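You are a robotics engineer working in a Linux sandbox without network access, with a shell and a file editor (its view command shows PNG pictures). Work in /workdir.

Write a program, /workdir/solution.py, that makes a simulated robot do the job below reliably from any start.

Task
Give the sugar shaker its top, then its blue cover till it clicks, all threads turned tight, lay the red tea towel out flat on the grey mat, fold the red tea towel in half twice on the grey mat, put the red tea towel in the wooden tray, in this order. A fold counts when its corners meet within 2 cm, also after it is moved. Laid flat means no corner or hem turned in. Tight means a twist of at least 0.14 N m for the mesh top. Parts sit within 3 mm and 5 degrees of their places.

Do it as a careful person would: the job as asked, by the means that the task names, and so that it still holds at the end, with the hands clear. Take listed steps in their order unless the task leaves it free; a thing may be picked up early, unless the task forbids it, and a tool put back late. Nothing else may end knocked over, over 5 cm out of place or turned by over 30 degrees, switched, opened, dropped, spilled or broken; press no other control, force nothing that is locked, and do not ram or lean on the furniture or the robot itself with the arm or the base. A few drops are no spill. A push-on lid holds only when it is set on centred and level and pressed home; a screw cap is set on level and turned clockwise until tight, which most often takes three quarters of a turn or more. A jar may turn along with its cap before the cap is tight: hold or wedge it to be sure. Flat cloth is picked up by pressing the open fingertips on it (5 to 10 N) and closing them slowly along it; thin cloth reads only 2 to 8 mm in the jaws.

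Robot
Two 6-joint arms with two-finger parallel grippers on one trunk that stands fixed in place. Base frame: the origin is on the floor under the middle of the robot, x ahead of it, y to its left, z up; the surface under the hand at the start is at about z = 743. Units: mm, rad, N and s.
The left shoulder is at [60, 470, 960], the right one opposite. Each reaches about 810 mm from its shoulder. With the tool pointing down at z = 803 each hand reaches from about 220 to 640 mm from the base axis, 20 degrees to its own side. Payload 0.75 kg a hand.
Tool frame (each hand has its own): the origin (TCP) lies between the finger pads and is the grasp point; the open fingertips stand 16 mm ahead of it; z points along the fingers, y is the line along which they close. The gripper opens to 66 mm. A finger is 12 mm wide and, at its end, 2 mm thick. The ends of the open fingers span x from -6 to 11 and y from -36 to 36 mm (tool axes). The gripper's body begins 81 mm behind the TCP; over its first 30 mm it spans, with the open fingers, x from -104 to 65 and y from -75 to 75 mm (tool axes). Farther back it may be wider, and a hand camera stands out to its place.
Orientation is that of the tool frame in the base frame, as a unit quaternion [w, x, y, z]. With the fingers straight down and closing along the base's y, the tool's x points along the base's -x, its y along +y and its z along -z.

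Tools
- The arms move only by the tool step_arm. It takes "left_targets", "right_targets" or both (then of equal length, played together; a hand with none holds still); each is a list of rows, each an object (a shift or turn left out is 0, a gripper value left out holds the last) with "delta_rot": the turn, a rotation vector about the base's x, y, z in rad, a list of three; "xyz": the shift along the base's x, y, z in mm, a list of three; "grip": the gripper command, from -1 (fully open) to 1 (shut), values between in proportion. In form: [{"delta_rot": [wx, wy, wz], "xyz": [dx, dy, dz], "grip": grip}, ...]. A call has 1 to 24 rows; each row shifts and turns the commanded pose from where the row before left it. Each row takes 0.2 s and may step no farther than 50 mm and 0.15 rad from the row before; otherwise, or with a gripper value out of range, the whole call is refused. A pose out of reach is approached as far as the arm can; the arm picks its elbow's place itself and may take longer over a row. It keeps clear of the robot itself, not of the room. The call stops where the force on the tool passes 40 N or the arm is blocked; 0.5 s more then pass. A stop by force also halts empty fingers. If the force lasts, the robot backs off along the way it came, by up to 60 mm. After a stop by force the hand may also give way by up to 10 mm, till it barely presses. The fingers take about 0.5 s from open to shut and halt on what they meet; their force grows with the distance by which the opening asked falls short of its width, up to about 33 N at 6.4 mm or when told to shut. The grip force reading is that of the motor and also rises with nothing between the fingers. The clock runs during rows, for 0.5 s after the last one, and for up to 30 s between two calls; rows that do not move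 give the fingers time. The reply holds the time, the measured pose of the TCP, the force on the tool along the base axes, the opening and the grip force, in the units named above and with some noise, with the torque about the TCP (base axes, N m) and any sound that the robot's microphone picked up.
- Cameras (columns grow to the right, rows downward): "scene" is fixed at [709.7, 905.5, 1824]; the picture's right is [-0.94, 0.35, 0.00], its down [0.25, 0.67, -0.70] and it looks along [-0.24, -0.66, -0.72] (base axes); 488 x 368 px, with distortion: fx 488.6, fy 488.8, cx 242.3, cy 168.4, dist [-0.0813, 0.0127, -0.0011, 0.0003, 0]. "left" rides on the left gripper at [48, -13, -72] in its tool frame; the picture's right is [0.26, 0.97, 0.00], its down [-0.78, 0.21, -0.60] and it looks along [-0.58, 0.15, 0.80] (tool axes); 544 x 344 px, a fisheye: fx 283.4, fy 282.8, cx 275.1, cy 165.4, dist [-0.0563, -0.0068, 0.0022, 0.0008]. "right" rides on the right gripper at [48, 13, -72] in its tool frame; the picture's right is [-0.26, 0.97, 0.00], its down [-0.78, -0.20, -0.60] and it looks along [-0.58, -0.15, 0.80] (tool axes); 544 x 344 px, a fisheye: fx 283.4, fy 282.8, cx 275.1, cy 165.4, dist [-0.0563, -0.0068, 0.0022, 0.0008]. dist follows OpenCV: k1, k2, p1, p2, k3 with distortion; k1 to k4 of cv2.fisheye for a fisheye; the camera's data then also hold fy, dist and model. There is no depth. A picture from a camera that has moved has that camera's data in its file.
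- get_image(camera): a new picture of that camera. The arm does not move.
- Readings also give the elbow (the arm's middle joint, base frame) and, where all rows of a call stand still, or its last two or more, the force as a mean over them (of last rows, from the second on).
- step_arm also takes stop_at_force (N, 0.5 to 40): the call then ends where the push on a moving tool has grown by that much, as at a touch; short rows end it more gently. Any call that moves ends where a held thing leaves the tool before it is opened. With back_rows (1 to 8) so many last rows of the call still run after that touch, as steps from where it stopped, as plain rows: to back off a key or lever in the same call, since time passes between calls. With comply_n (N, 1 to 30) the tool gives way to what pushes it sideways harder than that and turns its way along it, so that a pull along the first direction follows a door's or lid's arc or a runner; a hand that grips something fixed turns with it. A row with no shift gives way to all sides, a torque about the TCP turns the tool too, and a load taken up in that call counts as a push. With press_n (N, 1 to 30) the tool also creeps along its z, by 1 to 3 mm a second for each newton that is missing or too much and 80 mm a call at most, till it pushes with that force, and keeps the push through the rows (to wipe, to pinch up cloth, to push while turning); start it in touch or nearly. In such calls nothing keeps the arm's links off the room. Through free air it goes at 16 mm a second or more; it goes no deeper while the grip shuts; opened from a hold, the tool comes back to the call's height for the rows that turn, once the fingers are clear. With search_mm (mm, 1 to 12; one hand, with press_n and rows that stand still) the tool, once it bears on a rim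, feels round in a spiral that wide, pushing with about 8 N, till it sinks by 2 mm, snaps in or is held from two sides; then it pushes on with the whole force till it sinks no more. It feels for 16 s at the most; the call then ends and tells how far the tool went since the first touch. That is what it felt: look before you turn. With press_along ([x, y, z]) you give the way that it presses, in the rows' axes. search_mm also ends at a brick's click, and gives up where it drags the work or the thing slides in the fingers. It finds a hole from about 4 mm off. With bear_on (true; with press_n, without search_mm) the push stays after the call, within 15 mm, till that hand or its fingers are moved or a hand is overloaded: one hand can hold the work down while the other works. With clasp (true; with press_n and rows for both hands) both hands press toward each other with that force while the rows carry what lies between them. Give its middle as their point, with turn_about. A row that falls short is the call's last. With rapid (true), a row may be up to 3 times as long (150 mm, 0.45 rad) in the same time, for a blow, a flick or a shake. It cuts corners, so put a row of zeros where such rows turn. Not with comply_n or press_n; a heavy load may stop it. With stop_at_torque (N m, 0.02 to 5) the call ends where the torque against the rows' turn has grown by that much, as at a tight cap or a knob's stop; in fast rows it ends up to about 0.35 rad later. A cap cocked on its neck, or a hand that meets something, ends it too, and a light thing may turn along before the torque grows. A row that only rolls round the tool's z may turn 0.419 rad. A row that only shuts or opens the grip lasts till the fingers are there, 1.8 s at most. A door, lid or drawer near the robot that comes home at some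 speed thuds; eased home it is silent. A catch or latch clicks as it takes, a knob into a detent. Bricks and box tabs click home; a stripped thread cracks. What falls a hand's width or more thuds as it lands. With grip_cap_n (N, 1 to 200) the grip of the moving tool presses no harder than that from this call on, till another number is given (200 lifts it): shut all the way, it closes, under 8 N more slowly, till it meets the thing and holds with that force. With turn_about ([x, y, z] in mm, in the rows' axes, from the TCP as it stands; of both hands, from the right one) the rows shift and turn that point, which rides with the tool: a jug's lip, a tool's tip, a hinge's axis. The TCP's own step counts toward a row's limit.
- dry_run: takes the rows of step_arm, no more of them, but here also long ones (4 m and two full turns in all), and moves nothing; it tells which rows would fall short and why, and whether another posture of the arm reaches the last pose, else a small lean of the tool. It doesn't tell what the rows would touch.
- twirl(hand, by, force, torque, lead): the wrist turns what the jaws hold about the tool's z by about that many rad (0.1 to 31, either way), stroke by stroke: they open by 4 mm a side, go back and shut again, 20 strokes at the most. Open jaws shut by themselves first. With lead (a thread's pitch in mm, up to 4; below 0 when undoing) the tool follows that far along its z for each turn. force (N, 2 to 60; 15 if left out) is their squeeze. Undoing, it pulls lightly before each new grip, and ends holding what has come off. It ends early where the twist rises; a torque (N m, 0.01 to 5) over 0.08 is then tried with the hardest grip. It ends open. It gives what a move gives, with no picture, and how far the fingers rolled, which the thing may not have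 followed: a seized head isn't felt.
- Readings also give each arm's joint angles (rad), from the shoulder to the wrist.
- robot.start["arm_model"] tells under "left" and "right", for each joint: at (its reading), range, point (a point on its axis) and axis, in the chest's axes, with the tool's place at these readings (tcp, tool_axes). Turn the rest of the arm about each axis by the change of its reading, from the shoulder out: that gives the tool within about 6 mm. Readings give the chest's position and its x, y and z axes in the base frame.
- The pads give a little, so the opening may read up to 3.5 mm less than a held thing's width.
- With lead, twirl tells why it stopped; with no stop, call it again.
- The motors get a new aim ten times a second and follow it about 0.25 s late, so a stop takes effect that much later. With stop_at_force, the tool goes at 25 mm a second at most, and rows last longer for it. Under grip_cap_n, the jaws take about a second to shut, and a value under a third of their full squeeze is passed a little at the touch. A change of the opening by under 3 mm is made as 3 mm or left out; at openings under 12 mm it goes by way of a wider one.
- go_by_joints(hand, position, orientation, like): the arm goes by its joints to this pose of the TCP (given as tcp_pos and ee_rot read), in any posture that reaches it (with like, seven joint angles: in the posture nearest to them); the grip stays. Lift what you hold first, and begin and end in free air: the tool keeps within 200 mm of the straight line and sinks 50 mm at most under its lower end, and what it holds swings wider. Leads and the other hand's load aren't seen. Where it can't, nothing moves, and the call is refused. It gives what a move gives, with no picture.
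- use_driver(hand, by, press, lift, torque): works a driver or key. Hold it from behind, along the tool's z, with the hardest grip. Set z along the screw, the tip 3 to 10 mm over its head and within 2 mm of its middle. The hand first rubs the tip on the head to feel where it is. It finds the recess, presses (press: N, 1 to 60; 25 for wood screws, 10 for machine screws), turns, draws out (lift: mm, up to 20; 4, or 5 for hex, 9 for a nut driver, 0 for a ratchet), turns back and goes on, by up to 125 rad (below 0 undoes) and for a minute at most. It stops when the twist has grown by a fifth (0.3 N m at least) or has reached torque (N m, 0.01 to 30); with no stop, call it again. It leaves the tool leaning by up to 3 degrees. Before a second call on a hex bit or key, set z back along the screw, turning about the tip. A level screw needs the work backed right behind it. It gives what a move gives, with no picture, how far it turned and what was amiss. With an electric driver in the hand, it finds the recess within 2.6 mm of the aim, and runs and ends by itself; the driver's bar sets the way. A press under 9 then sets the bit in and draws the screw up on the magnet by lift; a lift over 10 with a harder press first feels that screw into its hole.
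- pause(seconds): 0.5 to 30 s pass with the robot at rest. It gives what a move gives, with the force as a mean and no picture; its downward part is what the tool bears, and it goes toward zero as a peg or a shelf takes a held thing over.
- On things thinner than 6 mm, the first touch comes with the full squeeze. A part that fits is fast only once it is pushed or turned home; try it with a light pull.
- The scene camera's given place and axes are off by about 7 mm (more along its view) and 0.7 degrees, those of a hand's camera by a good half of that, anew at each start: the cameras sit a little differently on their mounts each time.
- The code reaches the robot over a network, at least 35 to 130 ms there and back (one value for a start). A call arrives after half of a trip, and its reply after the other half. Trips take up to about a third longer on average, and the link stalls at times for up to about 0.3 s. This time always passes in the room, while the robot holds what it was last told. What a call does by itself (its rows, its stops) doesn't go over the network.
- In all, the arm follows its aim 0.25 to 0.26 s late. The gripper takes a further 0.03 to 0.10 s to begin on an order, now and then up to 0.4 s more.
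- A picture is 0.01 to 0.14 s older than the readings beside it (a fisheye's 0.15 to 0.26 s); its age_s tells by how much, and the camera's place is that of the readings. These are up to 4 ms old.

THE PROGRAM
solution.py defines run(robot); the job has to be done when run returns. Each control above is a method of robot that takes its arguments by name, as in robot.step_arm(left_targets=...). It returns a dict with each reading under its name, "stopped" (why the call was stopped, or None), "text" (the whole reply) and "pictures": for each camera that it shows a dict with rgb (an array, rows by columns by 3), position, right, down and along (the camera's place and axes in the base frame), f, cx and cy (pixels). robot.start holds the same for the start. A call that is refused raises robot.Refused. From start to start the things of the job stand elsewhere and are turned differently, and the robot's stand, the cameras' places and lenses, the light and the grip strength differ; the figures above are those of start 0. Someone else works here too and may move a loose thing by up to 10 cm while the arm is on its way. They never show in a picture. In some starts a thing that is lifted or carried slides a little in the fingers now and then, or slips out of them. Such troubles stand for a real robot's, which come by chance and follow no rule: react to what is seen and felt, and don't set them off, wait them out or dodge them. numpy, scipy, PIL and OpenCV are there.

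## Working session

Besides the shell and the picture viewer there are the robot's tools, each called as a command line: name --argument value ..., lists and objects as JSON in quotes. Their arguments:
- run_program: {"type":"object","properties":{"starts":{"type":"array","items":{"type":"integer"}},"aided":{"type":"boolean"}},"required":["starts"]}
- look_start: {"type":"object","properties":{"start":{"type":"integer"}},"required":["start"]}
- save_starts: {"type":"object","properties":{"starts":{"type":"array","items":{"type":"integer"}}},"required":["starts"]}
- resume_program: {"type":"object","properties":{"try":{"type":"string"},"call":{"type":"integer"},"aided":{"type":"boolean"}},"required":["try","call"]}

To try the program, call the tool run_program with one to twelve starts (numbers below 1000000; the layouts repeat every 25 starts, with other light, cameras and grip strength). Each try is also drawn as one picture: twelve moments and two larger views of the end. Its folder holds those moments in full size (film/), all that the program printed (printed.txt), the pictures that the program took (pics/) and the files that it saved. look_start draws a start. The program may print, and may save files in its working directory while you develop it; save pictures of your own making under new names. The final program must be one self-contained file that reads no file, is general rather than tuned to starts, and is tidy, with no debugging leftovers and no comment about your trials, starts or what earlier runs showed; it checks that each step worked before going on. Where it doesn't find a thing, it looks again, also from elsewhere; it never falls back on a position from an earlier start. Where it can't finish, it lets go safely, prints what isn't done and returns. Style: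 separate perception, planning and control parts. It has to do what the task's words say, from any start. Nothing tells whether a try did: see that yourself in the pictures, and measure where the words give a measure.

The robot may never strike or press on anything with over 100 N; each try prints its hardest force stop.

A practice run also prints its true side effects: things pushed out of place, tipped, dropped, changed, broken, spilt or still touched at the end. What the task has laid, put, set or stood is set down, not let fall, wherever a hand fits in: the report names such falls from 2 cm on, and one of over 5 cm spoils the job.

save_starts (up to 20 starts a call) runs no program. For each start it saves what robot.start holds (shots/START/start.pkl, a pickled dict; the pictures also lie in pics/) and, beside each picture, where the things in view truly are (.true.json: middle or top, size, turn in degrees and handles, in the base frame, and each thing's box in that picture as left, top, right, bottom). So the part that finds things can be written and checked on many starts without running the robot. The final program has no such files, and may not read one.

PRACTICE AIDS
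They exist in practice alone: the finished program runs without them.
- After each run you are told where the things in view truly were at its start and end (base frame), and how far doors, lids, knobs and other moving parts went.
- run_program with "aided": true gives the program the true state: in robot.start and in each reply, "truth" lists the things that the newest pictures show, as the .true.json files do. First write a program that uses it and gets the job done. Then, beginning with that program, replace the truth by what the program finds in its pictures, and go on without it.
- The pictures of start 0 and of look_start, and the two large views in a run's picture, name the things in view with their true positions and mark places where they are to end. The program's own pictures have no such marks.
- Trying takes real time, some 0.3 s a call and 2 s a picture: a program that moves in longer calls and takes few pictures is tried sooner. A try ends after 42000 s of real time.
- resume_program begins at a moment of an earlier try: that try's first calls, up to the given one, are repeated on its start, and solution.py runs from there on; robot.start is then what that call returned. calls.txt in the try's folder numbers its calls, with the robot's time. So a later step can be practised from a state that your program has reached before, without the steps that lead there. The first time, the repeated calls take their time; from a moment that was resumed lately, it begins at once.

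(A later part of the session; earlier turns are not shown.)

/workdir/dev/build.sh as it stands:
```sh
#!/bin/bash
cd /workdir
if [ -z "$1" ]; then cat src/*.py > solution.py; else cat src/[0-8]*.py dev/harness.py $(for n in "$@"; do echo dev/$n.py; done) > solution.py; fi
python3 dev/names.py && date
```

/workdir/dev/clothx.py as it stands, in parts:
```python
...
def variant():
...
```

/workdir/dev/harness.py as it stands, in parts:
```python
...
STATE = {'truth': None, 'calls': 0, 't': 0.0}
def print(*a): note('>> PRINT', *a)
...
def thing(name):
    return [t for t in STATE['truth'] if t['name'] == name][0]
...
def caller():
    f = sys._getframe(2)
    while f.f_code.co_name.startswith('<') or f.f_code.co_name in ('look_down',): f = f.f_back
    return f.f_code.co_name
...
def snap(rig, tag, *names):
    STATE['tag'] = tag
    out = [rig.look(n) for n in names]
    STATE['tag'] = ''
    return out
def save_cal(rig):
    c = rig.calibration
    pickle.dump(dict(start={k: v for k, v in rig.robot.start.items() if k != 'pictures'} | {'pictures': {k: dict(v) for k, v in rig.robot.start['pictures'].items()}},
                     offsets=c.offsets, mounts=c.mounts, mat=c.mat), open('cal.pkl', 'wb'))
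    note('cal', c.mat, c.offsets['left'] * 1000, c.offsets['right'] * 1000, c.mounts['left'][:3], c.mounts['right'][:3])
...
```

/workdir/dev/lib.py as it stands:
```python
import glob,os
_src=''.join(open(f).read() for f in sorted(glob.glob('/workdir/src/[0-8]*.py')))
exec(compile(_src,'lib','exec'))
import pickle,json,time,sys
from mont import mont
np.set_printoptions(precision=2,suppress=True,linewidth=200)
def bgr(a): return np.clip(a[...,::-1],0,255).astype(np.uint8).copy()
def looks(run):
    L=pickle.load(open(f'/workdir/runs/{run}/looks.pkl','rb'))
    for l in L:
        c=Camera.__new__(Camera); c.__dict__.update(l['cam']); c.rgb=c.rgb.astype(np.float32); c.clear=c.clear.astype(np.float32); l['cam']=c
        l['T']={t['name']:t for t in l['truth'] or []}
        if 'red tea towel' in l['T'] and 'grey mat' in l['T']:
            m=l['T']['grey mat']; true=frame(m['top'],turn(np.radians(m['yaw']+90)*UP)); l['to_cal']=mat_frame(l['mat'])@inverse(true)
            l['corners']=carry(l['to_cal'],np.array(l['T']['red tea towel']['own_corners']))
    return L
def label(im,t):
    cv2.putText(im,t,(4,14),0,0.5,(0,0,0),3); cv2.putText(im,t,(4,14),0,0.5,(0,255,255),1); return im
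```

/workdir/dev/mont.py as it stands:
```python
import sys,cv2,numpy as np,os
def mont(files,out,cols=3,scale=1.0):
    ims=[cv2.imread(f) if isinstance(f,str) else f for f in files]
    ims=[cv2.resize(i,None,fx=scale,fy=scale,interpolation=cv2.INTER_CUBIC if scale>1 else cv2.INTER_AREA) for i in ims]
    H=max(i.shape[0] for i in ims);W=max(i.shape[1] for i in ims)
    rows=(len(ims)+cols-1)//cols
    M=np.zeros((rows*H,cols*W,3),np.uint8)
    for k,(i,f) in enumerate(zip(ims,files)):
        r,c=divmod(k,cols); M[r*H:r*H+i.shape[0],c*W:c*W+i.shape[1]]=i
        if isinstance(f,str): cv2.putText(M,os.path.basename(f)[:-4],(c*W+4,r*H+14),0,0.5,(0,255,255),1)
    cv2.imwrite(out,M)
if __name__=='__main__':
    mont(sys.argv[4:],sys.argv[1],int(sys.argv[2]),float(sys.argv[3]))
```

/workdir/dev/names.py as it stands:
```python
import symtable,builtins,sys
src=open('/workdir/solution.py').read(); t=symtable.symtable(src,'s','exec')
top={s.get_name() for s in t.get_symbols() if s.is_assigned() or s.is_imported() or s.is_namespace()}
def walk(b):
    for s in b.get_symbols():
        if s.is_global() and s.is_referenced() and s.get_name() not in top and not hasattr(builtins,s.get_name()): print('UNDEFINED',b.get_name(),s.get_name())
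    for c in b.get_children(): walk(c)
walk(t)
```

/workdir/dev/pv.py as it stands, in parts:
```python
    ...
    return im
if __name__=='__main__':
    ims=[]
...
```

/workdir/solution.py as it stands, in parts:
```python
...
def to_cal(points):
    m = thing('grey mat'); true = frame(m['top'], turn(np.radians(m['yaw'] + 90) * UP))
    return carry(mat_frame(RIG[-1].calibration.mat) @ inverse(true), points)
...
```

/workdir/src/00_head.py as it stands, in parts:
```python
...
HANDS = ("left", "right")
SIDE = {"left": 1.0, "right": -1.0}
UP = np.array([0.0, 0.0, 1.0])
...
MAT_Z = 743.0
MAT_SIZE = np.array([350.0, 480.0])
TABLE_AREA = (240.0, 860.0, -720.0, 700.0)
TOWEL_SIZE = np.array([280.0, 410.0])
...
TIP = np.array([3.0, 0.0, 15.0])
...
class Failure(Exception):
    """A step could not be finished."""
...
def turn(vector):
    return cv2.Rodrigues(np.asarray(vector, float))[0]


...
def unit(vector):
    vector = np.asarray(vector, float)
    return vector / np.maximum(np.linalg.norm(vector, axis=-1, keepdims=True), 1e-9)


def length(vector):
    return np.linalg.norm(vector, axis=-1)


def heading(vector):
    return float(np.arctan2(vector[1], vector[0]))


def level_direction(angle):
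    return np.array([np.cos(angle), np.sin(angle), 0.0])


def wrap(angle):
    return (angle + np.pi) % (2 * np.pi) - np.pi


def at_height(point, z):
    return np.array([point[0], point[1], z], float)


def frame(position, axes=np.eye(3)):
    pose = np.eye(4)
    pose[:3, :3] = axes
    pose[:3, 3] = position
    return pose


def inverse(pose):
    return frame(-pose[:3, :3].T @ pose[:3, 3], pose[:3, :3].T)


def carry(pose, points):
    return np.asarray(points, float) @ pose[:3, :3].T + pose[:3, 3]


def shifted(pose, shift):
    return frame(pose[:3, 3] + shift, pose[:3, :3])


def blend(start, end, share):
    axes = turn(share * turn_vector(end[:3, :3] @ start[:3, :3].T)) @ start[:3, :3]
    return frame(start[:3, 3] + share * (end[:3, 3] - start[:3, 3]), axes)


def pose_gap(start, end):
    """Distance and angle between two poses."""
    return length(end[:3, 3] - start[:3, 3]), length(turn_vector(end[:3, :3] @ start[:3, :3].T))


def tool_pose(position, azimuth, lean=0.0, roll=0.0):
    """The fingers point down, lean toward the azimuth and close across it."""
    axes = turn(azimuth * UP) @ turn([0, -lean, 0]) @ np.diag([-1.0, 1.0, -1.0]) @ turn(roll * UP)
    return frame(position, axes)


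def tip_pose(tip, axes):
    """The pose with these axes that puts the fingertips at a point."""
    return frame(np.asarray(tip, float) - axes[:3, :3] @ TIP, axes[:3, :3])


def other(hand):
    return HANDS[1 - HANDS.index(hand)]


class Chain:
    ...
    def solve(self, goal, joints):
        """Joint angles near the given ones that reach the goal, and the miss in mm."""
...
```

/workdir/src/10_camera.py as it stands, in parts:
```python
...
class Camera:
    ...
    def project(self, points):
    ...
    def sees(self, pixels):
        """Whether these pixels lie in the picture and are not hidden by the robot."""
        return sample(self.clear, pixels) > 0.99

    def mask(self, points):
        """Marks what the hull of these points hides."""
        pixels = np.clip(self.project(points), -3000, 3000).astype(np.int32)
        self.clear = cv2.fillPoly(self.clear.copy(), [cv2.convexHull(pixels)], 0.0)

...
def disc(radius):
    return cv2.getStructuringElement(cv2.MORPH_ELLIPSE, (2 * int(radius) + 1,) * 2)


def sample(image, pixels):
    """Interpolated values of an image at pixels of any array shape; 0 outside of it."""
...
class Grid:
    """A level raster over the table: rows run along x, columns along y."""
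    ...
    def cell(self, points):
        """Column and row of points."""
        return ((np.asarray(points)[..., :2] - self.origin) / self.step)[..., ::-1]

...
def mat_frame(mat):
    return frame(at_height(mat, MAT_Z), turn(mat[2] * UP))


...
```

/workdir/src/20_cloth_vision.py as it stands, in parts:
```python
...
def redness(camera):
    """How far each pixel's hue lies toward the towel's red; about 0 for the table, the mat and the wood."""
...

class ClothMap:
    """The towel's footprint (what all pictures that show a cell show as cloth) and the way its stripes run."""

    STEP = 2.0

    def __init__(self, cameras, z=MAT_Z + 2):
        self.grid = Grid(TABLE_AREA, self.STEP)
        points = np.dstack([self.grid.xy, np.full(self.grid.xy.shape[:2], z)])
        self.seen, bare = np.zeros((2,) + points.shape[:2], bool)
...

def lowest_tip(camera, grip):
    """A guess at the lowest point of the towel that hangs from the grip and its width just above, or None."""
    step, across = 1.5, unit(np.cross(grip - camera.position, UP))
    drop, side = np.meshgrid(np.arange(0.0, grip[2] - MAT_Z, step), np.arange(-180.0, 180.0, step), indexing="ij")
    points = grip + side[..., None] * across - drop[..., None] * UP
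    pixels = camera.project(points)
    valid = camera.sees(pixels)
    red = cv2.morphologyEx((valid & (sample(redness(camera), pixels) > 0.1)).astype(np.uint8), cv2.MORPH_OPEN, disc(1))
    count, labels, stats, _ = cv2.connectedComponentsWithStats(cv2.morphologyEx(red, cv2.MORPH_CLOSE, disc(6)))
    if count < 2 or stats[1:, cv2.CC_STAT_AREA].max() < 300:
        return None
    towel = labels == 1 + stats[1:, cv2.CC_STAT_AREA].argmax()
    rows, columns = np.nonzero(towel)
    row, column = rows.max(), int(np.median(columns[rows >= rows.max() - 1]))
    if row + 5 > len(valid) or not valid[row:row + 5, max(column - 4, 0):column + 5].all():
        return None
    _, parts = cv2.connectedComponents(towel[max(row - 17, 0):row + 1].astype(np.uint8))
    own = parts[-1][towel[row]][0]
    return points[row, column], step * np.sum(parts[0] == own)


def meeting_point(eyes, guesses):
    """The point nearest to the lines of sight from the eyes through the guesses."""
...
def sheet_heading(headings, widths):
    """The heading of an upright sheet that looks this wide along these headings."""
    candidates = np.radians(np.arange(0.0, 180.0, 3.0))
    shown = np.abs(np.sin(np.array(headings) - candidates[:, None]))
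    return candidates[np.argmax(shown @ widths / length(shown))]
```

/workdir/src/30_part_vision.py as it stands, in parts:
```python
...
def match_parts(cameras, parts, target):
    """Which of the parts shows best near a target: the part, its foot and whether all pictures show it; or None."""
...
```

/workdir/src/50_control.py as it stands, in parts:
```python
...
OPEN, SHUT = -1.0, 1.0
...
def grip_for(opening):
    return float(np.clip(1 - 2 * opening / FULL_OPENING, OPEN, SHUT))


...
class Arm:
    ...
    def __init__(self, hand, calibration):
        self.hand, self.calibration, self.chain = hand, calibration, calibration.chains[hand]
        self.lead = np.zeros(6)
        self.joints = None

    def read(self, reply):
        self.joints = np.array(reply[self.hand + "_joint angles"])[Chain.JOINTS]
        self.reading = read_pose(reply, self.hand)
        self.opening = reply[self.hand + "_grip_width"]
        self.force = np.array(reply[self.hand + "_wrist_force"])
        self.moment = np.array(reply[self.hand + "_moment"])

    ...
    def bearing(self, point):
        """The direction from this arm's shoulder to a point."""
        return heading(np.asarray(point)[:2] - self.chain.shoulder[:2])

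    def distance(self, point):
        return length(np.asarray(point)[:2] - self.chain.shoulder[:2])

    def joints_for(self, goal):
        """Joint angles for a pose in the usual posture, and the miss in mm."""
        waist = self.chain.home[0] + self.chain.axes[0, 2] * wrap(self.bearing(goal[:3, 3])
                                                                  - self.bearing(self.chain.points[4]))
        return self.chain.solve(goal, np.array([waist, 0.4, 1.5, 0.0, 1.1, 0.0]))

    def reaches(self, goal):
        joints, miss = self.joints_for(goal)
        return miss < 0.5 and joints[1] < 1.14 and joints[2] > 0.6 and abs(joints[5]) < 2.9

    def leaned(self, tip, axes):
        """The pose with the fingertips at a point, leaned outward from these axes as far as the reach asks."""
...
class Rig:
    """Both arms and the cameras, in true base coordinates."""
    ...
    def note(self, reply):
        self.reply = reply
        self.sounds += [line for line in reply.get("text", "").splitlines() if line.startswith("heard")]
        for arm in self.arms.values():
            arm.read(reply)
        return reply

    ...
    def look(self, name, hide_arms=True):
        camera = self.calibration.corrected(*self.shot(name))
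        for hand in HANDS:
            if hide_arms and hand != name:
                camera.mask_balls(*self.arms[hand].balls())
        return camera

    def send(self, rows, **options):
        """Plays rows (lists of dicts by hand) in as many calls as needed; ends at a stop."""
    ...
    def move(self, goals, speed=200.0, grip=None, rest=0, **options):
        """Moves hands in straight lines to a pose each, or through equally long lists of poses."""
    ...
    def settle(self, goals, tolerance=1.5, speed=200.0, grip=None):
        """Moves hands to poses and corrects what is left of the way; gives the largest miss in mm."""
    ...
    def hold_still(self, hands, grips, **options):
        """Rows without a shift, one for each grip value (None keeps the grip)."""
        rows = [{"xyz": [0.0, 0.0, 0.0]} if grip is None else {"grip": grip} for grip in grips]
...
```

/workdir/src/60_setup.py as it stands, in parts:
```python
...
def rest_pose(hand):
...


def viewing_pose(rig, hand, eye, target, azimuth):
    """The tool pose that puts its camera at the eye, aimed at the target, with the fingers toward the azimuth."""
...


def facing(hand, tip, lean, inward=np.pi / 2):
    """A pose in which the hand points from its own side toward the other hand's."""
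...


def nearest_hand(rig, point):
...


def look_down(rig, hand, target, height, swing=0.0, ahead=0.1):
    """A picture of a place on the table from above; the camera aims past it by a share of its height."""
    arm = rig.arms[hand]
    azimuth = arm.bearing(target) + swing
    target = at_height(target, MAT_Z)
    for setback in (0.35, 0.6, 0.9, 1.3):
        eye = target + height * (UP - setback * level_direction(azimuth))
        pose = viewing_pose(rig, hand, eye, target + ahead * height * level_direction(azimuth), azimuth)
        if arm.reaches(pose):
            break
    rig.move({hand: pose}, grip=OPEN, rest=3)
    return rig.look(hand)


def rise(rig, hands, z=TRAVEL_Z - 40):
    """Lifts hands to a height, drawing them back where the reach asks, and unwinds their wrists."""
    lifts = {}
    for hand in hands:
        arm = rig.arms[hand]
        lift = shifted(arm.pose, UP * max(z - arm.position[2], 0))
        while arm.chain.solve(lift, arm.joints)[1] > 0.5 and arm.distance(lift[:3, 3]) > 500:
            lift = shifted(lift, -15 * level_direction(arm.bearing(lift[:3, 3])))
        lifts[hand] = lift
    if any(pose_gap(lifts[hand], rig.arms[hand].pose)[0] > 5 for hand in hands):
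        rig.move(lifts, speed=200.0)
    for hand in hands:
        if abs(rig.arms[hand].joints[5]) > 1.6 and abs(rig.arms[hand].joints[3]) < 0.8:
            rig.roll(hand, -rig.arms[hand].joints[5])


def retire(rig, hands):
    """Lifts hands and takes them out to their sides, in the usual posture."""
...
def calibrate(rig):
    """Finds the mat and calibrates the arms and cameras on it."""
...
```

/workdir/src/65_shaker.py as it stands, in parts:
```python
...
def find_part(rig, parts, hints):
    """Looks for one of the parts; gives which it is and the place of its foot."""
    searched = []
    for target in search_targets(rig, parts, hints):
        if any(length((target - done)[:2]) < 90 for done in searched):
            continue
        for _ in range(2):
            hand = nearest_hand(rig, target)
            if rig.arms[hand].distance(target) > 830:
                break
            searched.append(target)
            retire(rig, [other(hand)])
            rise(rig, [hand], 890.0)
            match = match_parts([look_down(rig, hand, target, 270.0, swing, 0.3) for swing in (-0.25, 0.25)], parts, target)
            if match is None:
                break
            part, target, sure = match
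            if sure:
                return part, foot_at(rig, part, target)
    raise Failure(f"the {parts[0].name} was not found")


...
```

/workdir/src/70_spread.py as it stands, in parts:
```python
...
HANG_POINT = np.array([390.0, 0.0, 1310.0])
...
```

View /workdir/view/a.png

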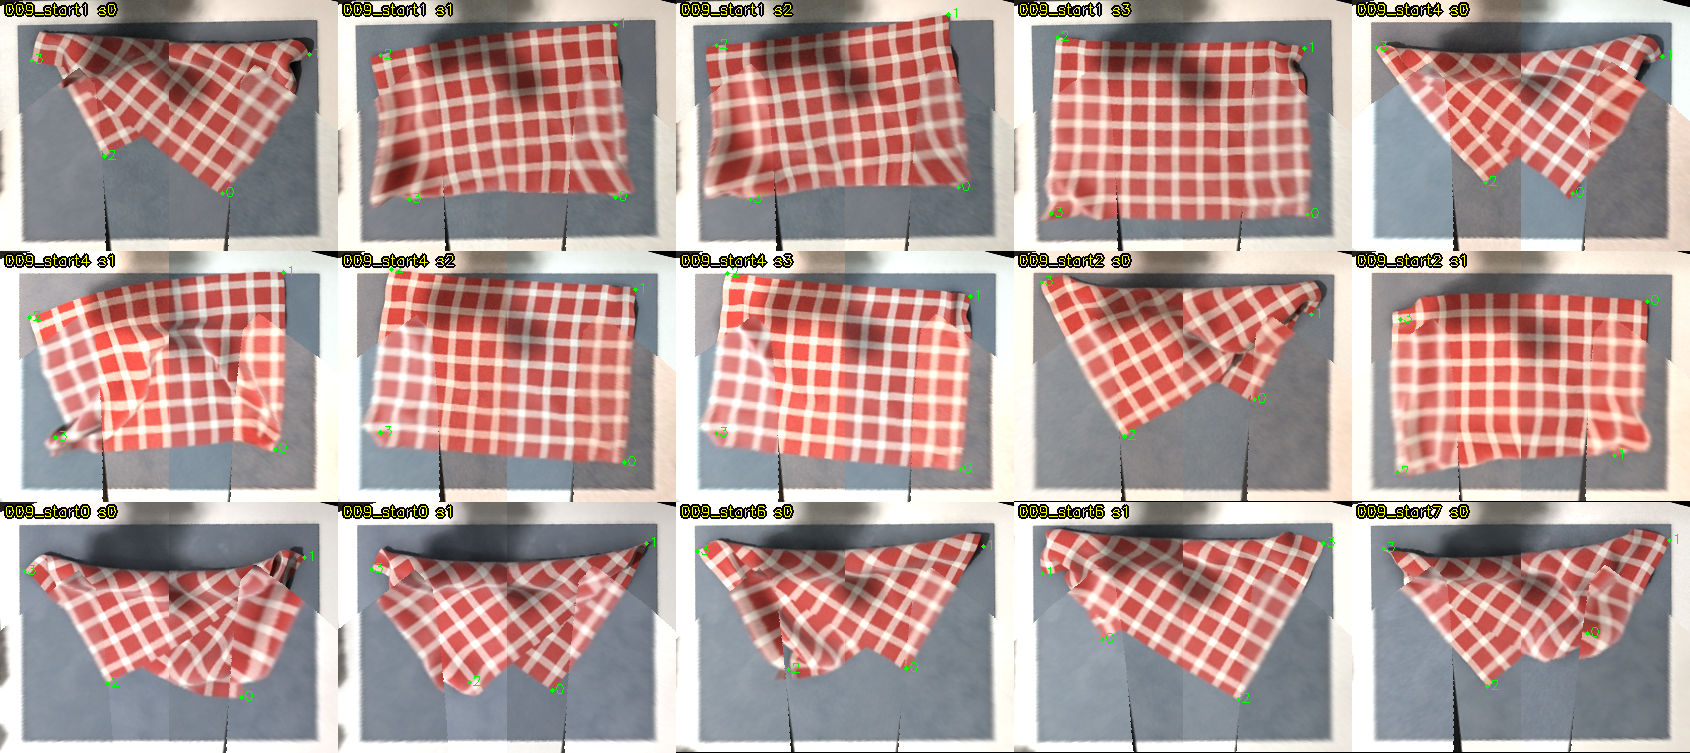

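```bash
cd /workdir/dev && cat > kin.py <<'EOF'
from lib import *
class Fake:
    start=pickle.load(open('/workdir/shots/0/start.pkl','rb'))
rig=Rig(Fake()); arms=rig.arms; rig.calibration.mat=np.array([443.,-60,0])
def track(hand,poses,q=None,show=True):
    a=arms[hand]; q=a.joints_for(poses[0])[0] if q is None else q; prev=poses[0]
    for p in poses:
        g=pose_gap(prev,p); n=int(max(g[0]/30,g[1]/0.1))+1; worst=0; fast=0; low=9
        for k in range(n):
            q2,m=a.chain.solve(blend(prev,p,(k+1)/n),q); worst=max(worst,m); fast=max(fast,abs(q2-q).max()); q=q2; low=min(low,abs(q[4]))
        if show: print(hand[0],carry(p,TIP).round(),'lean %.2f'%np.arccos(-p[2,2]),q,'miss %.1f fast %.2f bend>%.2f'%(worst,fast,low))
        prev=p
    return q
EOF
cat > k3.py <<'EOF'
from kin import *
print(arms['left'].chain.limits)
H=HANG_POINT
def rolled(p,r): return tip_pose(carry(p,TIP),p[:3,:3]@turn(r*UP))
h='right'
for r in (2.7,-2.7):
  print('roll',r)
  P=[rest_pose(h),facing(h,[400,-100,900],1.1),facing(h,[400,0,900],1.3),facing(h,[390,-150,1050],0.3),
   rolled(facing(h,[390,-100,1180],0.9,0.8),r/2),rolled(facing(h,H,1.4,1.5),r)]+[rolled(facing(h,H,1.4,np.radians(a)),r) for a in (95,50,10,50)]+[rolled(facing(h,[390,-100,1180],0.9,0.8),r/2),facing(h,[390,-200,1050],0.1)]
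  track(h,P)
print('unrolled'); track(h,[rest_pose(h),facing(h,[400,-100,900],1.1)]+[facing(h,H,1.4,np.radians(a)) for a in (95,50,10)])
EOF
python3 k3.py
```

```text
[[-3.05 -1.82  0.45 -3.05 -1.83 -3.05]
 [ 3.05  1.22  3.11  3.05  2.2   3.05]]
roll 2.7
r [ 337. -599. 1005.] lean 0.00 [-0.43 -0.16  1.88 -0.    1.42 -0.13] miss 0.0 fast 0.00 bend>1.42
r [ 400. -100.  900.] lean 1.10 [ 0.49  0.4   1.95  1.54  0.91 -2.23] miss 0.0 fast 0.15 bend>0.75
r [400.   0. 900.] lean 1.30 [ 0.66  0.6   1.76  1.87  0.92 -2.37] miss 0.0 fast 0.09 bend>0.91
r [ 390. -150. 1050.] lean 0.30 [ 0.67  0.21  1.31  0.24  1.44 -0.92] miss 0.0 fast 0.22 bend>0.79
r [ 390. -100. 1180.] lean 0.90 [ 0.86 -0.09  1.49 -0.06  0.84  1.42] miss 0.0 fast 0.16 bend>0.83
r [ 390.    0. 1310.] lean 1.40 [0.69 0.24 0.97 1.07 0.96 1.72] miss 0.0 fast 0.11 bend>0.87
r [ 390.    0. 1310.] lean 1.40 [0.64 0.36 0.78 1.16 1.16 1.69] miss 0.0 fast 0.11 bend>1.06
r [ 390.    0. 1310.] lean 1.40 [ 1.01  0.06  1.22 -0.28  0.48  2.97] miss 0.0 fast 0.33 bend>0.47
r [ 390.    0. 1310.] lean 1.40 [ 1.3   0.44  0.64 -1.2   1.27  3.05] miss 131.2 fast 0.28 bend>0.55
r [ 390.    0. 1310.] lean 1.40 [ 1.01  0.06  1.22 -0.28  0.48  2.97] miss 131.2 fast 0.28 bend>0.48
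r [ 390. -100. 1180.] lean 0.90 [ 0.86 -0.09  1.49 -0.06  0.84  1.42] miss 0.0 fast 0.18 bend>0.50
r [ 390. -200. 1050.] lean 0.10 [ 0.65  0.19  1.31  0.08  1.58 -0.92] miss 0.0 fast 0.17 bend>0.85
roll -2.7
r [ 337. -599. 1005.] lean 0.00 [-0.43 -0.16  1.88 -0.    1.42 -0.13] miss 0.0 fast 0.00 bend>1.42
r [ 400. -100.  900.] lean 1.10 [ 0.49  0.4   1.95  1.54  0.91 -2.23] miss 0.0 fast 0.15 bend>0.75
r [400.   0. 900.] lean 1.30 [ 0.66  0.6   1.76  1.87  0.92 -2.37] miss 0.0 fast 0.09 bend>0.91
r [ 390. -150. 1050.] lean 0.30 [ 0.67  0.21  1.31  0.24  1.44 -0.92] miss 0.0 fast 0.22 bend>0.79
r [ 390. -100. 1180.] lean 0.90 [ 0.87 -0.09  1.49 -0.08  0.84 -1.25] miss 0.0 fast 0.07 bend>0.84
r [ 390.    0. 1310.] lean 1.40 [ 0.69  0.23  0.99  1.06  0.96 -3.05] miss 125.4 fast 0.19 bend>0.53
r [ 390.    0. 1310.] lean 1.40 [ 0.64  0.35  0.8   1.16  1.16 -3.05] miss 131.7 fast 0.11 bend>1.06
r [ 390.    0. 1310.] lean 1.40 [ 1.01  0.06  1.22 -0.3   0.49 -2.41] miss 129.3 fast 0.33 bend>0.47
r [ 390.    0. 1310.] lean 1.40 [ 1.3   0.46  0.62 -1.2   1.27 -1.72] miss 0.0 fast 0.28 bend>0.56
r [ 390.    0. 1310.] lean 1.40 [ 1.01  0.06  1.22 -0.3   0.49 -2.41] miss 0.0 fast 0.28 bend>0.49
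r [ 390. -100. 1180.] lean 0.90 [ 0.87 -0.09  1.49 -0.08  0.84 -1.25] miss 0.0 fast 0.14 bend>0.51
r [ 390. -200. 1050.] lean 0.10 [ 0.65  0.19  1.31  0.08  1.58 -0.92] miss 0.0 fast 0.08 bend>0.92
unrolled
r [ 337. -599. 1005.] lean 0.00 [-0.43 -0.16  1.88 -0.    1.42 -0.13] miss 0.0 fast 0.00 bend>1.42
r [ 400. -100.  900.] lean 1.10 [ 0.49  0.4   1.95  1.54  0.91 -2.23] miss 0.0 fast 0.15 bend>0.75
r [ 390.    0. 1310.] lean 1.40 [ 0.64  0.38  0.74  1.14  1.17 -0.98] miss 0.0 fast 0.20 bend>0.92
r [ 390.    0. 1310.] lean 1.40 [ 1.01  0.07  1.18 -0.28  0.51  0.27] miss 0.0 fast 0.32 bend>0.49
r [ 390.    0. 1310.] lean 1.40 [ 1.3   0.48  0.57 -1.18  1.28  0.95] miss 0.0 fast 0.27 bend>0.57
```

```bash
cd /workdir && cp -r src /workdir/dev/src_v1 && python3 - <<'EOF'
import re
p='src/20_cloth_vision.py'
s=open(p).read()
a=s.index('class ClothMap:'); b=s.index('def lowest_tip')
new='''Corner = collections.namedtuple("Corner", "tip inward bluntness")


class ClothMap:
    """The towel's footprint and the way its stripes run; nearer cameras count far more."""

    STEP = 1.5

    def __init__(self, cameras, z=MAT_Z + 2):
        self.grid = Grid(TABLE_AREA, self.STEP)
        points = np.dstack([self.grid.xy, np.full(self.grid.xy.shape[:2], z)])
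        votes, stripes = np.zeros(points.shape[:2]), np.zeros(points.shape)
        for camera in cameras:
            pixels, nearness = camera.project(points), (200 / length(points - camera.position)) ** 6
            valid, hue = camera.sees(pixels), sample(redness(camera), pixels)
            red = cv2.morphologyEx((hue > 0.1).astype(np.uint8), cv2.MORPH_OPEN, disc(1)) & valid
            cloth = cv2.morphologyEx(red, cv2.MORPH_CLOSE, disc(7))
            votes += cv2.erode(valid.astype(np.uint8), disc(3)) * nearness * (2.0 * cloth - 1)
            slope = np.gradient(cv2.GaussianBlur(hue, (0, 0), 1.3))
            angle, weight = 4 * np.arctan2(slope[1], slope[0]), np.hypot(*slope) ** 2 * cv2.erode(cloth & valid, disc(4))
            stripes += np.dstack([np.cos(angle), np.sin(angle), np.ones_like(angle)]) * (weight * nearness)[..., None]
        stripes = cv2.GaussianBlur(stripes, (0, 0), 6.5)
        self.stripes = (stripes[..., :2] / (stripes[..., 2:] + 1e-15)).astype(np.float32)
        contours = cv2.findContours((votes > 0).astype(np.uint8), cv2.RETR_EXTERNAL, cv2.CHAIN_APPROX_NONE)[0]
        contour = max(contours, key=cv2.contourArea, default=np.zeros((0, 1, 2), np.int32))
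        self.mask = np.zeros(votes.shape, np.uint8)
        if len(contour):
            cv2.drawContours(self.mask, [contour], 0, 1, -1)
        beside_bare = cv2.dilate((votes < 0).astype(np.uint8), disc(2))[contour[:, 0, 1], contour[:, 0, 0]] > 0
        self.outline = self.grid.place(contour[beside_bare, 0])
        self.area = self.mask.sum() * self.STEP ** 2
        self.depths = cv2.distanceTransform(self.mask, cv2.DIST_L2, 5) * self.STEP

    @property
    def centre(self):
        return self.grid.xy[self.mask > 0].mean(0)

    def depth(self, points):
        """How far inside the footprint these points lie."""
        return sample(self.depths, self.grid.cell(points))

    def squareness(self, points, direction):
        """1 where the stripes run along and across the direction, -1 where they run diagonally to it."""
        angle = 4 * heading(direction)
        return sample(self.stripes, self.grid.cell(points)) @ [np.cos(angle), np.sin(angle)]

    def corner(self, near, inward, within=70.0):
        """The outline's tip near a point, the direction that halves it, and its gap to where its hems would meet."""
        close = self.outline[length(self.outline - near[:2]) < within]
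        if len(close) < 20:
            raise Failure("a corner of the towel is not where it was expected")
        inward, bluntness = unit(inward[:2]), np.inf
        for _ in range(3):
            reach = close @ inward
            tip = close[reach < reach.min() + 2].mean(0)
            offsets = self.outline - tip
            ring, side = np.abs(length(offsets) - 50) < 25, offsets @ [-inward[1], inward[0]]
            hems = [offsets[ring & (sign * side > 0)].astype(np.float32) for sign in (1, -1)]
            if min(map(len, hems)) < 10:
                break
            lines = np.array([cv2.fitLine(hem, cv2.DIST_HUBER, 0, 0.01, 0.01).reshape(2, 2) for hem in hems])
            along = lines[:, 0] * np.sign(np.sum(lines[:, 0] * lines[:, 1], 1))[:, None]
            normals = along[:, ::-1] * [1, -1]
            meeting = np.linalg.lstsq(normals, np.sum(normals * lines[:, 1], 1), rcond=None)[0]
            inward, bluntness = unit(along.sum(0) + 0.01 * inward), length(offsets - meeting).min()
        return Corner(tip, inward, bluntness)


'''
open(p,'w').write(s[:a]+new+s[b:])

p='src/60_setup.py'
s=open(p).read()
a=s.index('def look_down'); b=s.index('def rise')
new='''def overlooking(rig, hand, target, height, swing=0.0, ahead=0.3):
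    """A pose for a picture of a place on the table; the camera aims past it by a share of its height."""
    arm = rig.arms[hand]
    azimuth = arm.bearing(target) + swing
    target = at_height(target, MAT_Z)
    for setback in (0.2, 0.35, 0.6, 0.9, 1.3):
        eye = target + height * (UP - setback * level_direction(azimuth))
        pose = viewing_pose(rig, hand, eye, target + ahead * height * level_direction(azimuth), azimuth)
        if arm.reaches(pose):
            break
    return pose


def look_down(rig, targets, height, swing=0.0, ahead=0.3):
    """Pictures from above of one place for each hand."""
    rig.move({hand: overlooking(rig, hand, target, height, swing, ahead) for hand, target in targets.items()},
             grip=OPEN, rest=3)
    return [rig.look(hand) for hand in targets]


'''
open(p,'w').write(s[:a]+new+s[b:])
p='src/65_shaker.py'
s=open(p).read()
s=s.replace('''match = match_parts([look_down(rig, hand, target, 270.0, swing, 0.3) for swing in (-0.25, 0.25)], parts, target)''','''match = match_parts([look_down(rig, {hand: target}, 270.0, swing)[0] for swing in (-0.25, 0.25)], parts, target)''')
open(p,'w').write(s)
EOF
sed -i 's/for setback in (0.2, 0.35, 0.6, 0.9, 1.3):/for setback in (0.35, 0.6, 0.9, 1.3):/' src/60_setup.py
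cat > src/68_cloth.py <<'EOF'

# ======================================================================================
# Planning: handling cloth
# ======================================================================================

PINCH_FORCE = 7.0
THINNEST_GRIP = 0.8
DOWN = [0.0, 0.0, -1.0]


def holds_cloth(arm):
    return THINNEST_GRIP < arm.opening < 25.0


def through(*stations):
    return {hand: [station[hand] for station in stations] for hand in stations[0]}


def pinch_pose(arm, point, closing):
    """Both fingertips on the table round a point, closing along a heading; None if out of reach."""
    azimuth = min(closing + np.pi / 2, closing - np.pi / 2, key=lambda angle: abs(wrap(angle - arm.bearing(point))))
    for lean in np.arange(0.0, 0.85, 0.05):
        pose = tip_pose(at_height(point, MAT_Z + 2), tool_pose(np.zeros(3), azimuth, lean))
        if arm.reaches(pose) and arm.reaches(shifted(pose, 50 * UP)):
            return pose
    return None


def pinch_near(cloth, arm, target, closings, opening, margin):
    """The pinch nearest to the target that has both fingertips on the cloth; later closings count as worse."""
    offsets = np.mgrid[-90:91:1.5, -90:91:1.5].reshape(2, -1).T
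    pads = np.array(list(itertools.product((-opening / 2, 0, opening / 2), (-4, 4))))
    for closing in closings:
        depth = cloth.depth(target[:2] + offsets[:, None] + pads @ turn(closing * UP)[:2, :2].T).min(1)
        cost = length(offsets) + 5 * np.clip(margin - depth, 0, None) + 1000 * (depth < 1)
        pose = pinch_pose(arm, target[:2] + offsets[cost.argmin()], closing) if cost.min() < 1000 else None
        if pose is not None:
            return pose
    raise Failure("the towel offers no hold within reach")


def slide_fingers(rig, hands, start, end, force, count=10):
    """Changes the opening slowly while the fingertips press down."""
    rows = [{"xyz": [0.0, 0.0, 0.001], "grip": grip_for(opening)} for opening in np.linspace(start, end, count + 1)[1:]]
    rig.send({hand: rows + [{"xyz": [0.0, 0.0, 0.0]}] * 2 for hand in hands}, press_n=force, press_along=DOWN)


def pinch(rig, poses, opening, force=PINCH_FORCE):
    """Presses the open fingertips on the cloth and closes them slowly along it."""
    hands = list(poses)
    rig.move({hand: shifted(pose, 50 * UP) for hand, pose in poses.items()}, grip=grip_for(opening))
    rig.settle({hand: shifted(pose, 15 * UP) for hand, pose in poses.items()}, tolerance=2.5, speed=120.0)
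    rig.move(poses, speed=60.0)
    rig.hold_still(hands, [None] * 3, press_n=force, press_along=DOWN)
    slide_fingers(rig, hands, opening, 0.0, force)
    rig.hold_still(hands, [grip_for(max(rig.arms[hand].opening for hand in hands) + 4), SHUT, None])
    if not all(holds_cloth(rig.arms[hand]) for hand in hands):
        raise Failure("the fingers closed beside the towel")


def carry_cloth(rig, goals, holding, speed=170.0, **options):
    """A move that fails if one of the holding hands loses the towel."""
    reply = rig.move(goals, speed=speed, **options)
    if not all(holds_cloth(rig.arms[hand]) for hand in holding):
        raise Failure("the towel slipped out of the fingers")
    if reply["stopped"]:
        rig.move({hand: goal[-1] if isinstance(goal, list) else goal for hand, goal in goals.items()}, speed=speed)


def lifted(rig, hands, height):
    return {hand: rig.arms[hand].leaned(rig.arms[hand].tip + height * UP, rig.arms[hand].pose) for hand in hands}


def let_go(rig, hands, opening):
    rig.hold_still(hands, [grip_for(opening)])
    rig.move(lifted(rig, hands, 80.0), speed=120.0)
EOF
cat > src/70_spread.py <<'EOF'

# ======================================================================================
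# Planning: spreading the towel
# ======================================================================================

HANG_POINT = np.array([390.0, 0.0, 1310.0])
CATCH_INSET = 20.0
CORNER_OPENING = 40.0
OVERHANG = 53.0
MAT_MARGIN = 12.0


def side_by_side(x, y, z, span, lean):
    return {hand: facing(hand, [x, y + SIDE[hand] * span / 2, z], lean) for hand in HANDS}


def hanging(hand, inward, roll, place=HANG_POINT, lean=1.4):
    """A hand that holds the towel up, rolled so that a corner caught from below hangs out of it unbent."""
    return tip_pose(place, tool_pose(np.zeros(3), -SIDE[hand] * inward, lean, -SIDE[hand] * roll))


def half_hanging(hand, roll):
    return hanging(hand, 0.8, roll / 2, HANG_POINT + [0, SIDE[hand] * 100, -130], 0.9)


def catch_lowest_corner(rig, holder, roll):
    """Takes the hanging towel's lowest corner edge-on with the free hand; gives its distance from the grip."""
    catcher = other(holder)
    eyes, guesses, widths = [], [], []

    def turns(share):
        return np.radians(10 + 85 * share), np.radians(80 + 40 * share)

    def towel_frame(share):
        return frame(HANG_POINT, turn(-SIDE[holder] * turns(share)[0] * UP))

    def catching(share, tip, setback, lean):
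        pose = facing(catcher, carry(towel_frame(share), tip), lean, turns(share)[1])
        return shifted(pose, -setback * unit(at_height(pose[:3, 2], 0)))

    def sight(share, tip, setback, lean):
        carry_cloth(rig, {holder: hanging(holder, turns(share)[0], roll * (2 + share) / 3),
                          catcher: catching(share, tip + 20 * UP, setback, lean)}, [holder], rest=4)
        camera, to_towel = rig.look(catcher, hide_arms=False), inverse(towel_frame(share))
        found = lowest_tip(camera, at_height(carry(towel_frame(share), tip), HANG_POINT[2]))
        if found is None:
            return tip
        eyes.append(carry(to_towel, camera.position))
        guesses.append(carry(to_towel, found[0]))
        widths.append(found[1] / length(found[0] - camera.position))
        return meeting_point(eyes, guesses)

    rig.hold_still([catcher], [OPEN])
    tip = np.array([0.0, 0.0, -400.0])
    for share in (0.9, 0.5, 0.1):
        tip = sight(share, tip, 170.0, 1.1)
    if len(eyes) < 2:
        raise Failure("the hanging towel's lowest corner was not seen")
    sheet = sheet_heading([heading(tip - eye) for eye in eyes], np.array(widths) * length(tip - np.array(eyes)))
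    share = min(np.linspace(0, 1, 21), key=lambda share: abs(np.sin(SIDE[holder] * sum(turns(share)) - sheet)))
    for _ in range(3):
        tip = sight(share, tip, 90.0, 1.3)
        rig.settle({catcher: catching(share, tip + CATCH_INSET * UP, -14.0, 1.3)}, tolerance=4.0, speed=120.0)
        rig.hold_still([catcher], [SHUT])
        if holds_cloth(rig.arms[catcher]):
            rig.arms[catcher].body_side = -1.0
            return length(tip)
        rig.hold_still([catcher], [OPEN])
    raise Failure("the hanging towel's lowest corner was missed")


def bring_level(rig, holder, roll, span):
    """Brings both hands, each with its corner, to the same height."""
    catcher, level = other(holder), side_by_side(HANG_POINT[0], 0.0, 1100.0, 0.75 * span, 0.3)
    carry_cloth(rig, through({holder: half_hanging(holder, roll), catcher: blend(rig.arms[catcher].pose, level[catcher], 0.5)},
                             level), HANDS)


def hand_over(rig, holder, roll):
    """Leaves the towel to the other hand, which hangs it up."""
    taker, aside = other(holder), facing(holder, [HANG_POINT[0], SIDE[holder] * 300, 1080], 0.6)
    rig.hold_still([holder], [OPEN])
    carry_cloth(rig, {holder: aside}, [taker])
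    carry_cloth(rig, {taker: [half_hanging(taker, roll), hanging(taker, 1.5, roll)]}, [taker])


def tauten(rig):
    """Draws the hands apart till the towel between them is taut; gives their distance."""
    left, right = (rig.arms[hand] for hand in HANDS)
    for hand in HANDS * 2:
        arm, before = rig.arms[hand], length(left.tip - right.tip)
        rig.hold_still([hand], [None] * 12, press_n=2.0, press_along=unit(arm.tip - rig.arms[other(hand)].tip).tolist())
        if not (holds_cloth(left) and holds_cloth(right)):
            raise Failure("the towel slipped out of the fingers")
        if length(left.tip - right.tip) < before + 15:
            break
    return length(left.tip - right.tip)


def holding_corner(arm, tip, inward):
    """The pose in which a held corner points along a level direction into the towel."""
    return arm.leaned(tip, tool_pose(np.zeros(3), heading(-arm.body_side * np.asarray(inward))))


def take_corner(rig, hand, near, inward):
    """Pinches a corner of the lying towel, after a close look, so that the pinch's ridge halves it."""
    arm = rig.arms[hand]
    cloth = ClothMap(look_down(rig, {hand: near[:2] + 30 * unit(inward[:2])}, 200.0))
    corner = cloth.corner(near, inward)
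    closings = heading(corner.inward) + np.pi / 2 + SIDE[hand] * np.array([0.0, -0.25, -0.5, -0.75])
    pinch(rig, {hand: pinch_near(cloth, arm, corner.tip, closings, CORNER_OPENING, 2.0)}, CORNER_OPENING)
    arm.body_side = np.sign(arm.pose[:2, 0] @ corner.inward)


def lift_heap(rig, place):
    """Picks the towel up by its middle and hangs it from one hand; gives that hand."""
    hand = nearest_hand(rig, place)
    arm = rig.arms[hand]
    retire(rig, [other(hand)])
    heap = ClothMap([look_down(rig, {hand: place}, 320.0, swing, ahead)[0] for swing, ahead in ((-0.4, 0.1), (0.4, 0.4))],
                    MAT_Z + 10)
    if heap.area < 5000:
        raise Failure("the towel is not where it was seen")
    end = heap.outline[np.argmax(length(heap.outline - heap.centre))]
    target = heap.centre + HEAP_SHARE() * (end - heap.centre)
    pinch(rig, {hand: pinch_near(heap, arm, target, [arm.bearing(target) + np.pi / 2], 44.0, 12.0)}, 44.0)
    carry_cloth(rig, {hand: [lifted(rig, [hand], 130.0)[hand],
                             facing(hand, at_height((arm.tip + HANG_POINT) / 2, 1150.0), 1.0, 1.2),
                             hanging(hand, 1.5, 0.0)]}, [hand])
    return hand


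def take_opposite_corners(rig, holder):
    """Changes hands at the lowest corner till both hold opposite ones; gives their distance."""
    roll = 0.0
    for count in range(5):
        span = catch_lowest_corner(rig, holder, roll)
        bring_level(rig, holder, roll, span)
        if count > 0:
            span = tauten(rig)
            if span > TOWEL_SIZE[1] + 10:
                return span
        roll = 3.0
        hand_over(rig, holder, roll)
        holder = other(holder)
    raise Failure("no two opposite corners of the towel were caught")


def lay_diagonal(rig, span):
    """Draws the towel by its taut diagonal onto the mat, so that both free corners show; the hands keep hold."""
    x, y = rig.calibration.mat[0] - MAT_SIZE[0] / 2 + MAT_MARGIN, max(rig.calibration.mat[1], 0.0)

    def station(x, height):
        return {hand: holding_corner(arm, [x, y + SIDE[hand] * (span - 6) / 2, MAT_Z + height], [0, -SIDE[hand]])
                for hand, arm in rig.arms.items()}

    carry_cloth(rig, through(station(450.0, 320.0), station(600.0, 275.0)), HANDS, rest=2)
    carry_cloth(rig, through(station(570.0, 235.0), station(x + 60, 40.0), station(x, 14.0)), HANDS, speed=140.0, rest=2)


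def upper_flap(cloth, grips):
    """Of a towel doubled between two grips: the hand at the upper flap's long hem, and that flap's free corner."""
    long, short = TOWEL_SIZE[::-1] ** 2 / length(TOWEL_SIZE)
    choices = []
    for hand in HANDS:
        along = unit(grips[other(hand)] - grips[hand])[:2]
        across = SIDE[hand] * np.array([-along[1], along[0]])
        held = grips[hand][:2] - CATCH_INSET * along
        corner = cloth.corner(held + long * along + np.sqrt(long * short) * across, -across - 0.2 * along, 90.0)
        band = np.linspace(held, corner.tip, 20)[5:14] - 30 * across
        choices.append((np.median(cloth.squareness(band, corner.tip - held)), hand, corner))
    return max(choices, key=lambda choice: choice[0])[1:]


def take_long_hem(rig):
    """Moves one hand from the laid diagonal to the free corner on top."""
    keeper, corner = upper_flap(ClothMap([rig.look("scene")]), {hand: arm.tip for hand, arm in rig.arms.items()})
    let_go(rig, [other(keeper)], 44.0)
    take_corner(rig, other(keeper), corner.tip, corner.inward)


def towel_place(rig):
    """The frame of the spread towel's middle: on the mat, as near to the robot's middle as its margin lets it."""
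    slack, mat = (MAT_SIZE - TOWEL_SIZE) / 2 - MAT_MARGIN, mat_frame(rig.calibration.mat)
    return mat @ frame([-slack[0], np.clip(-mat[1, 3], -slack[1], slack[1]), 0.0])


def lay_by_hem(rig, way):
    """Hangs the towel up by the held hem and draws it out flat: over the table's edge (way 1) or toward the robot (-1)."""
    place, arms = towel_place(rig), rig.arms
    span = min(length(arms["left"].tip - arms["right"].tip), TOWEL_SIZE[1] - 45)

    def station(x, height):
        return {hand: holding_corner(arm, carry(place, [x, SIDE[hand] * span / 2, height]), [-way, -SIDE[hand]])
                for hand, arm in arms.items()}

    carry_cloth(rig, through(lifted(rig, HANDS, 70.0), station(-30.0, 230.0), station(-30.0, 310.0)), HANDS)
    span = tauten(rig) - 6
    if abs(span - (TOWEL_SIZE[1] - 45)) > 35:
        raise Failure("the hands do not hold the ends of a long hem")
    finish = way * (TOWEL_SIZE[0] / 2 - 18)
    if way > 0:
        gap = -TOWEL_SIZE[0] / 2 - MAT_MARGIN - OVERHANG
        route = [(gap, 300.0), (gap, 70.0), (gap + 110, 50.0), (finish - 30, 35.0)]
    else:
        route = [(150.0, 290.0), (130.0, 255.0), (finish + 30, 35.0)]
    carry_cloth(rig, through(*[station(*point) for point in route], station(finish, 12.0)), HANDS, speed=140.0)
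    rig.settle(station(finish, 4.0), tolerance=3.0, speed=60.0)
    slide_fingers(rig, HANDS, 4.0, CORNER_OPENING, 2.0, 6)
    rig.move(lifted(rig, HANDS, 80.0), speed=120.0)


def find_towel(rig):
    """Where the towel lies, roughly."""
    retire(rig, HANDS)
    cloth = ClothMap([rig.look("scene")], MAT_Z + 15)
    if cloth.area < 8000:
        raise Failure("the red towel was not found")
    return cloth.centre


def survey(rig):
    """Maps the spread towel from above each of its corners."""
    place, cameras = towel_place(rig), []
    rise(rig, HANDS, 860.0)
    for end in (1, -1):
        cameras += look_down(rig, {hand: carry(place, [end * 115, SIDE[hand] * 185, 0]) for hand in HANDS}, 230.0)
    return ClothMap(cameras)
EOF
cat > dev/hooks.py <<'EOF'
def corners():
    return to_cal(np.array(thing('red tea towel')['own_corners'], float))
def cs(): return corners().astype(int).tolist()
def hook(name, after=None):
    f = globals()[name]
    def g(*a, **k):
        try:
            r = f(*a, **k)
        except Failure as e:
            note('>> <', name, 'FAILED', e); raise
        note('>> <', name, after(r, *a) if after else '')
        return r
    globals()[name] = g
def grips(rig, look=True):
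    if look and STATE['truth']: snap(rig, 'truth', 'scene')
    out = []
    for h, a in rig.arms.items():
        if a.opening < 30:
            d = length(corners() - a.tip) if STATE['truth'] else np.zeros(1)
            out.append(f"{h[0]}:w{a.opening} tip{a.tip.astype(int)} c{d.argmin()}@{d.min():.0f}")
    return ' '.join(out)
def run_number():
    import re
    return int(re.search(r'/(\d+)_[^/]*$', os.getcwd()).group(1))
def tell(rig, tag, *cams):
    snap(rig, tag, *(cams or ('scene',)))
    t = thing('red tea towel')
    note('>>', tag, cs(), 'top', t['top_z'], 'open', t['lies_open'], grips(rig, False))
def named_corners():
    c = corners(); m = c.mean(0)
    return {(f, h): int(np.argmax((c - m)[:, 0] * (1 if f == 'far' else -1) + (c - m)[:, 1] * SIDE[h])) for f in ('far', 'near') for h in HANDS}
V = open('/workdir/dev/variant').read().split()
def spread4():
    c = corners(); return max(length(a - b) for a in c for b in c).round(1)
def pairs():
    c = corners(); return (c[0] - c[1]).round().tolist(), (c[3] - c[2]).round().tolist()
def sides():
    c = corners(); return length(c - np.roll(c, -1, 0)).round().astype(int).tolist()
def finger_pose(point, axes, opening):
    s = -np.sign(axes[2, 1]) or 1.0
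    return frame(np.asarray(point, float) - axes[:3, :3] @ (TIP + [0, s * opening / 2, 0]), axes[:3, :3])
hook('pinch', lambda r, rig, poses, *a: f"aim {[carry(p, TIP).astype(int) for p in poses.values()]} lean {[round(float(np.arccos(-p[2,2])),2) for p in poses.values()]} {grips(rig)}")
hook('catch_lowest_corner', lambda r, rig, *a: f"span {r:.0f} {grips(rig)}")
hook('tauten', lambda r, rig: f"{r:.0f} {grips(rig)}")
EOF
cat > dev/x5.py <<'EOF'
def HEAP_SHARE(): return (0.0, 0.6)[variant() % 2]
hook('upper_flap', lambda r, *a: f"{r[0]} {r[1].tip} {r[1].inward} {r[1].bluntness:.0f}")
def report(rig):
    cloth = survey(rig); p = towel_place(rig); out = {}
    for e in (1, -1):
        for h in HANDS:
            try: out[e, h] = cloth.corner(carry(p, [e * 140, SIDE[h] * 205, 0]), np.array([-e, -SIDE[h]]), 90.0)
            except Failure as f: note('>> no corner', e, h)
    t = thing('red tea towel')
    note('>> SURVEY', int(cloth.area), [(c.tip.astype(int).tolist(), round(float(c.bluntness))) for c in out.values()], 'TRUE', cs(), sides(), t['top_z'], t['lies_open'])
    return out
def experiment(robot):
    rig = Rig(robot); calibrate(rig); save_cal(rig)
    span = take_opposite_corners(rig, lift_heap(rig, find_towel(rig)))
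    lay_diagonal(rig, span); tell(rig, 'diagonal')
    take_long_hem(rig)
    lay_by_hem(rig, 1)
    report(rig)
EOF
sed -i "s/('look_down',)/('look_down', 'g')/" dev/harness.py
python3 - <<'EOF'
p='/workdir/src/50_control.py'
s=open(p).read()
s=s.replace("        self.joints = None\n","        self.joints = None\n        self.body_side = 1.0\n",1)
open(p,'w').write(s)
EOF
cat > dev/k4.py <<'EOF'
from kin import *
import types
# offline dry run: perfect tracking, reports misses
def fake_move(self,goals,speed=200.,grip=None,rest=0,**o):
    for h,g in goals.items():
        a=self.arms[h]; P=[a.pose]+(g if isinstance(g,list) else [g]); q=a.joints; worst=0; low=9; fast=0
        for p0,p1 in zip(P,P[1:]):
            gp=pose_gap(p0,p1); n=int(max(gp[0]/30,gp[1]/0.1))+1
            for k in range(n):
                q2,m=a.chain.solve(blend(p0,p1,(k+1)/n),q); fast=max(fast,abs(q2-q).max()); q=q2; worst=max(worst,m); low=min(low,abs(q[4]))
        a.joints=q; a.reading=a.chain.pose(q)
        if worst>1 or fast>0.5 or VERB: print('  ',sys._getframe(2).f_code.co_name,sys._getframe(1).f_code.co_name,h[0],a.tip.round(),'lean %.2f'%np.arccos(-a.pose[2,2]),q,'miss %.0f fast %.2f bend %.2f'%(worst,fast,low))
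    return {'stopped':None}
VERB=len(sys.argv)>1
Rig.move=fake_move; Rig.hold_still=lambda *a,**k:None; Rig.send=lambda *a,**k:None
import lib
lib.holds_cloth=lambda a:True
lib.tauten=lambda rig:372.
def put(h,p): a=arms[h]; a.joints=a.joints_for(p)[0]; a.reading=a.chain.pose(a.joints)
if __name__=='__main__':
 for mat in ([443,-60,0],[443,40,0],[493,-110,0]):
  rig.calibration.mat=np.array(mat,float)
  for keeper in HANDS:
    print(mat,keeper)
    for h in HANDS: put(h,side_by_side(390,0,1100,440,0.3)[h]); arms[h].body_side=-1
    lay_diagonal(rig,450.)
    h=other(keeper); k=arms[keeper].tip; apex=k+[232-28,SIDE[h]*(339-25),0]
    inward=level_direction(-SIDE[h]*np.radians(169))
    rig.move(lifted(rig,[h],80)); rig.move({h:overlooking(rig,h,apex,200.)})
    p=pinch_pose(arms[h],apex,heading(inward)+np.pi/2); print('  pinch lean',np.arccos(-p[2,2])); rig.move({h:p}); arms[h].body_side=np.sign(p[:3,0]@inward)
    lay_by_hem(rig,1); print('  end leans',[np.arccos(-a.pose[2,2]) for a in arms.values()])
EOF
cd dev && python3 k4.py
```

```text
[443, -60, 0] left
  pinch lean 0.0
  end leans [np.float64(2.5034580549852245e-05), np.float64(1.0079233992183385e-05)]
[443, -60, 0] right
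  pinch lean 0.0
  end leans [np.float64(2.6440400566268056e-05), np.float64(9.810544751325548e-06)]
[443, 40, 0] left
  pinch lean 0.09999999999999945
  end leans [np.float64(1.1348435182038313e-05), np.float64(1.7533424581957354e-05)]
[443, 40, 0] right
  pinch lean 0.0
  end leans [np.float64(1.1675894211636254e-05), np.float64(1.6810312929173276e-05)]
[493, -110, 0] left
  pinch lean 0.1500000000000003
  end leans [np.float64(0.3000313368880309), np.float64(1.7048309052057024e-05)]
[493, -110, 0] right
  pinch lean 0.1500000000000003
  end leans [np.float64(0.3500482170622323), np.float64(1.5842730698498526e-05)]
```

```bash
cd /workdir && dev/build.sh hooks x5
```

```text
UNDEFINED corners to_cal
UNDEFINED HEAP_SHARE variant
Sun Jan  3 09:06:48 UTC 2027
```

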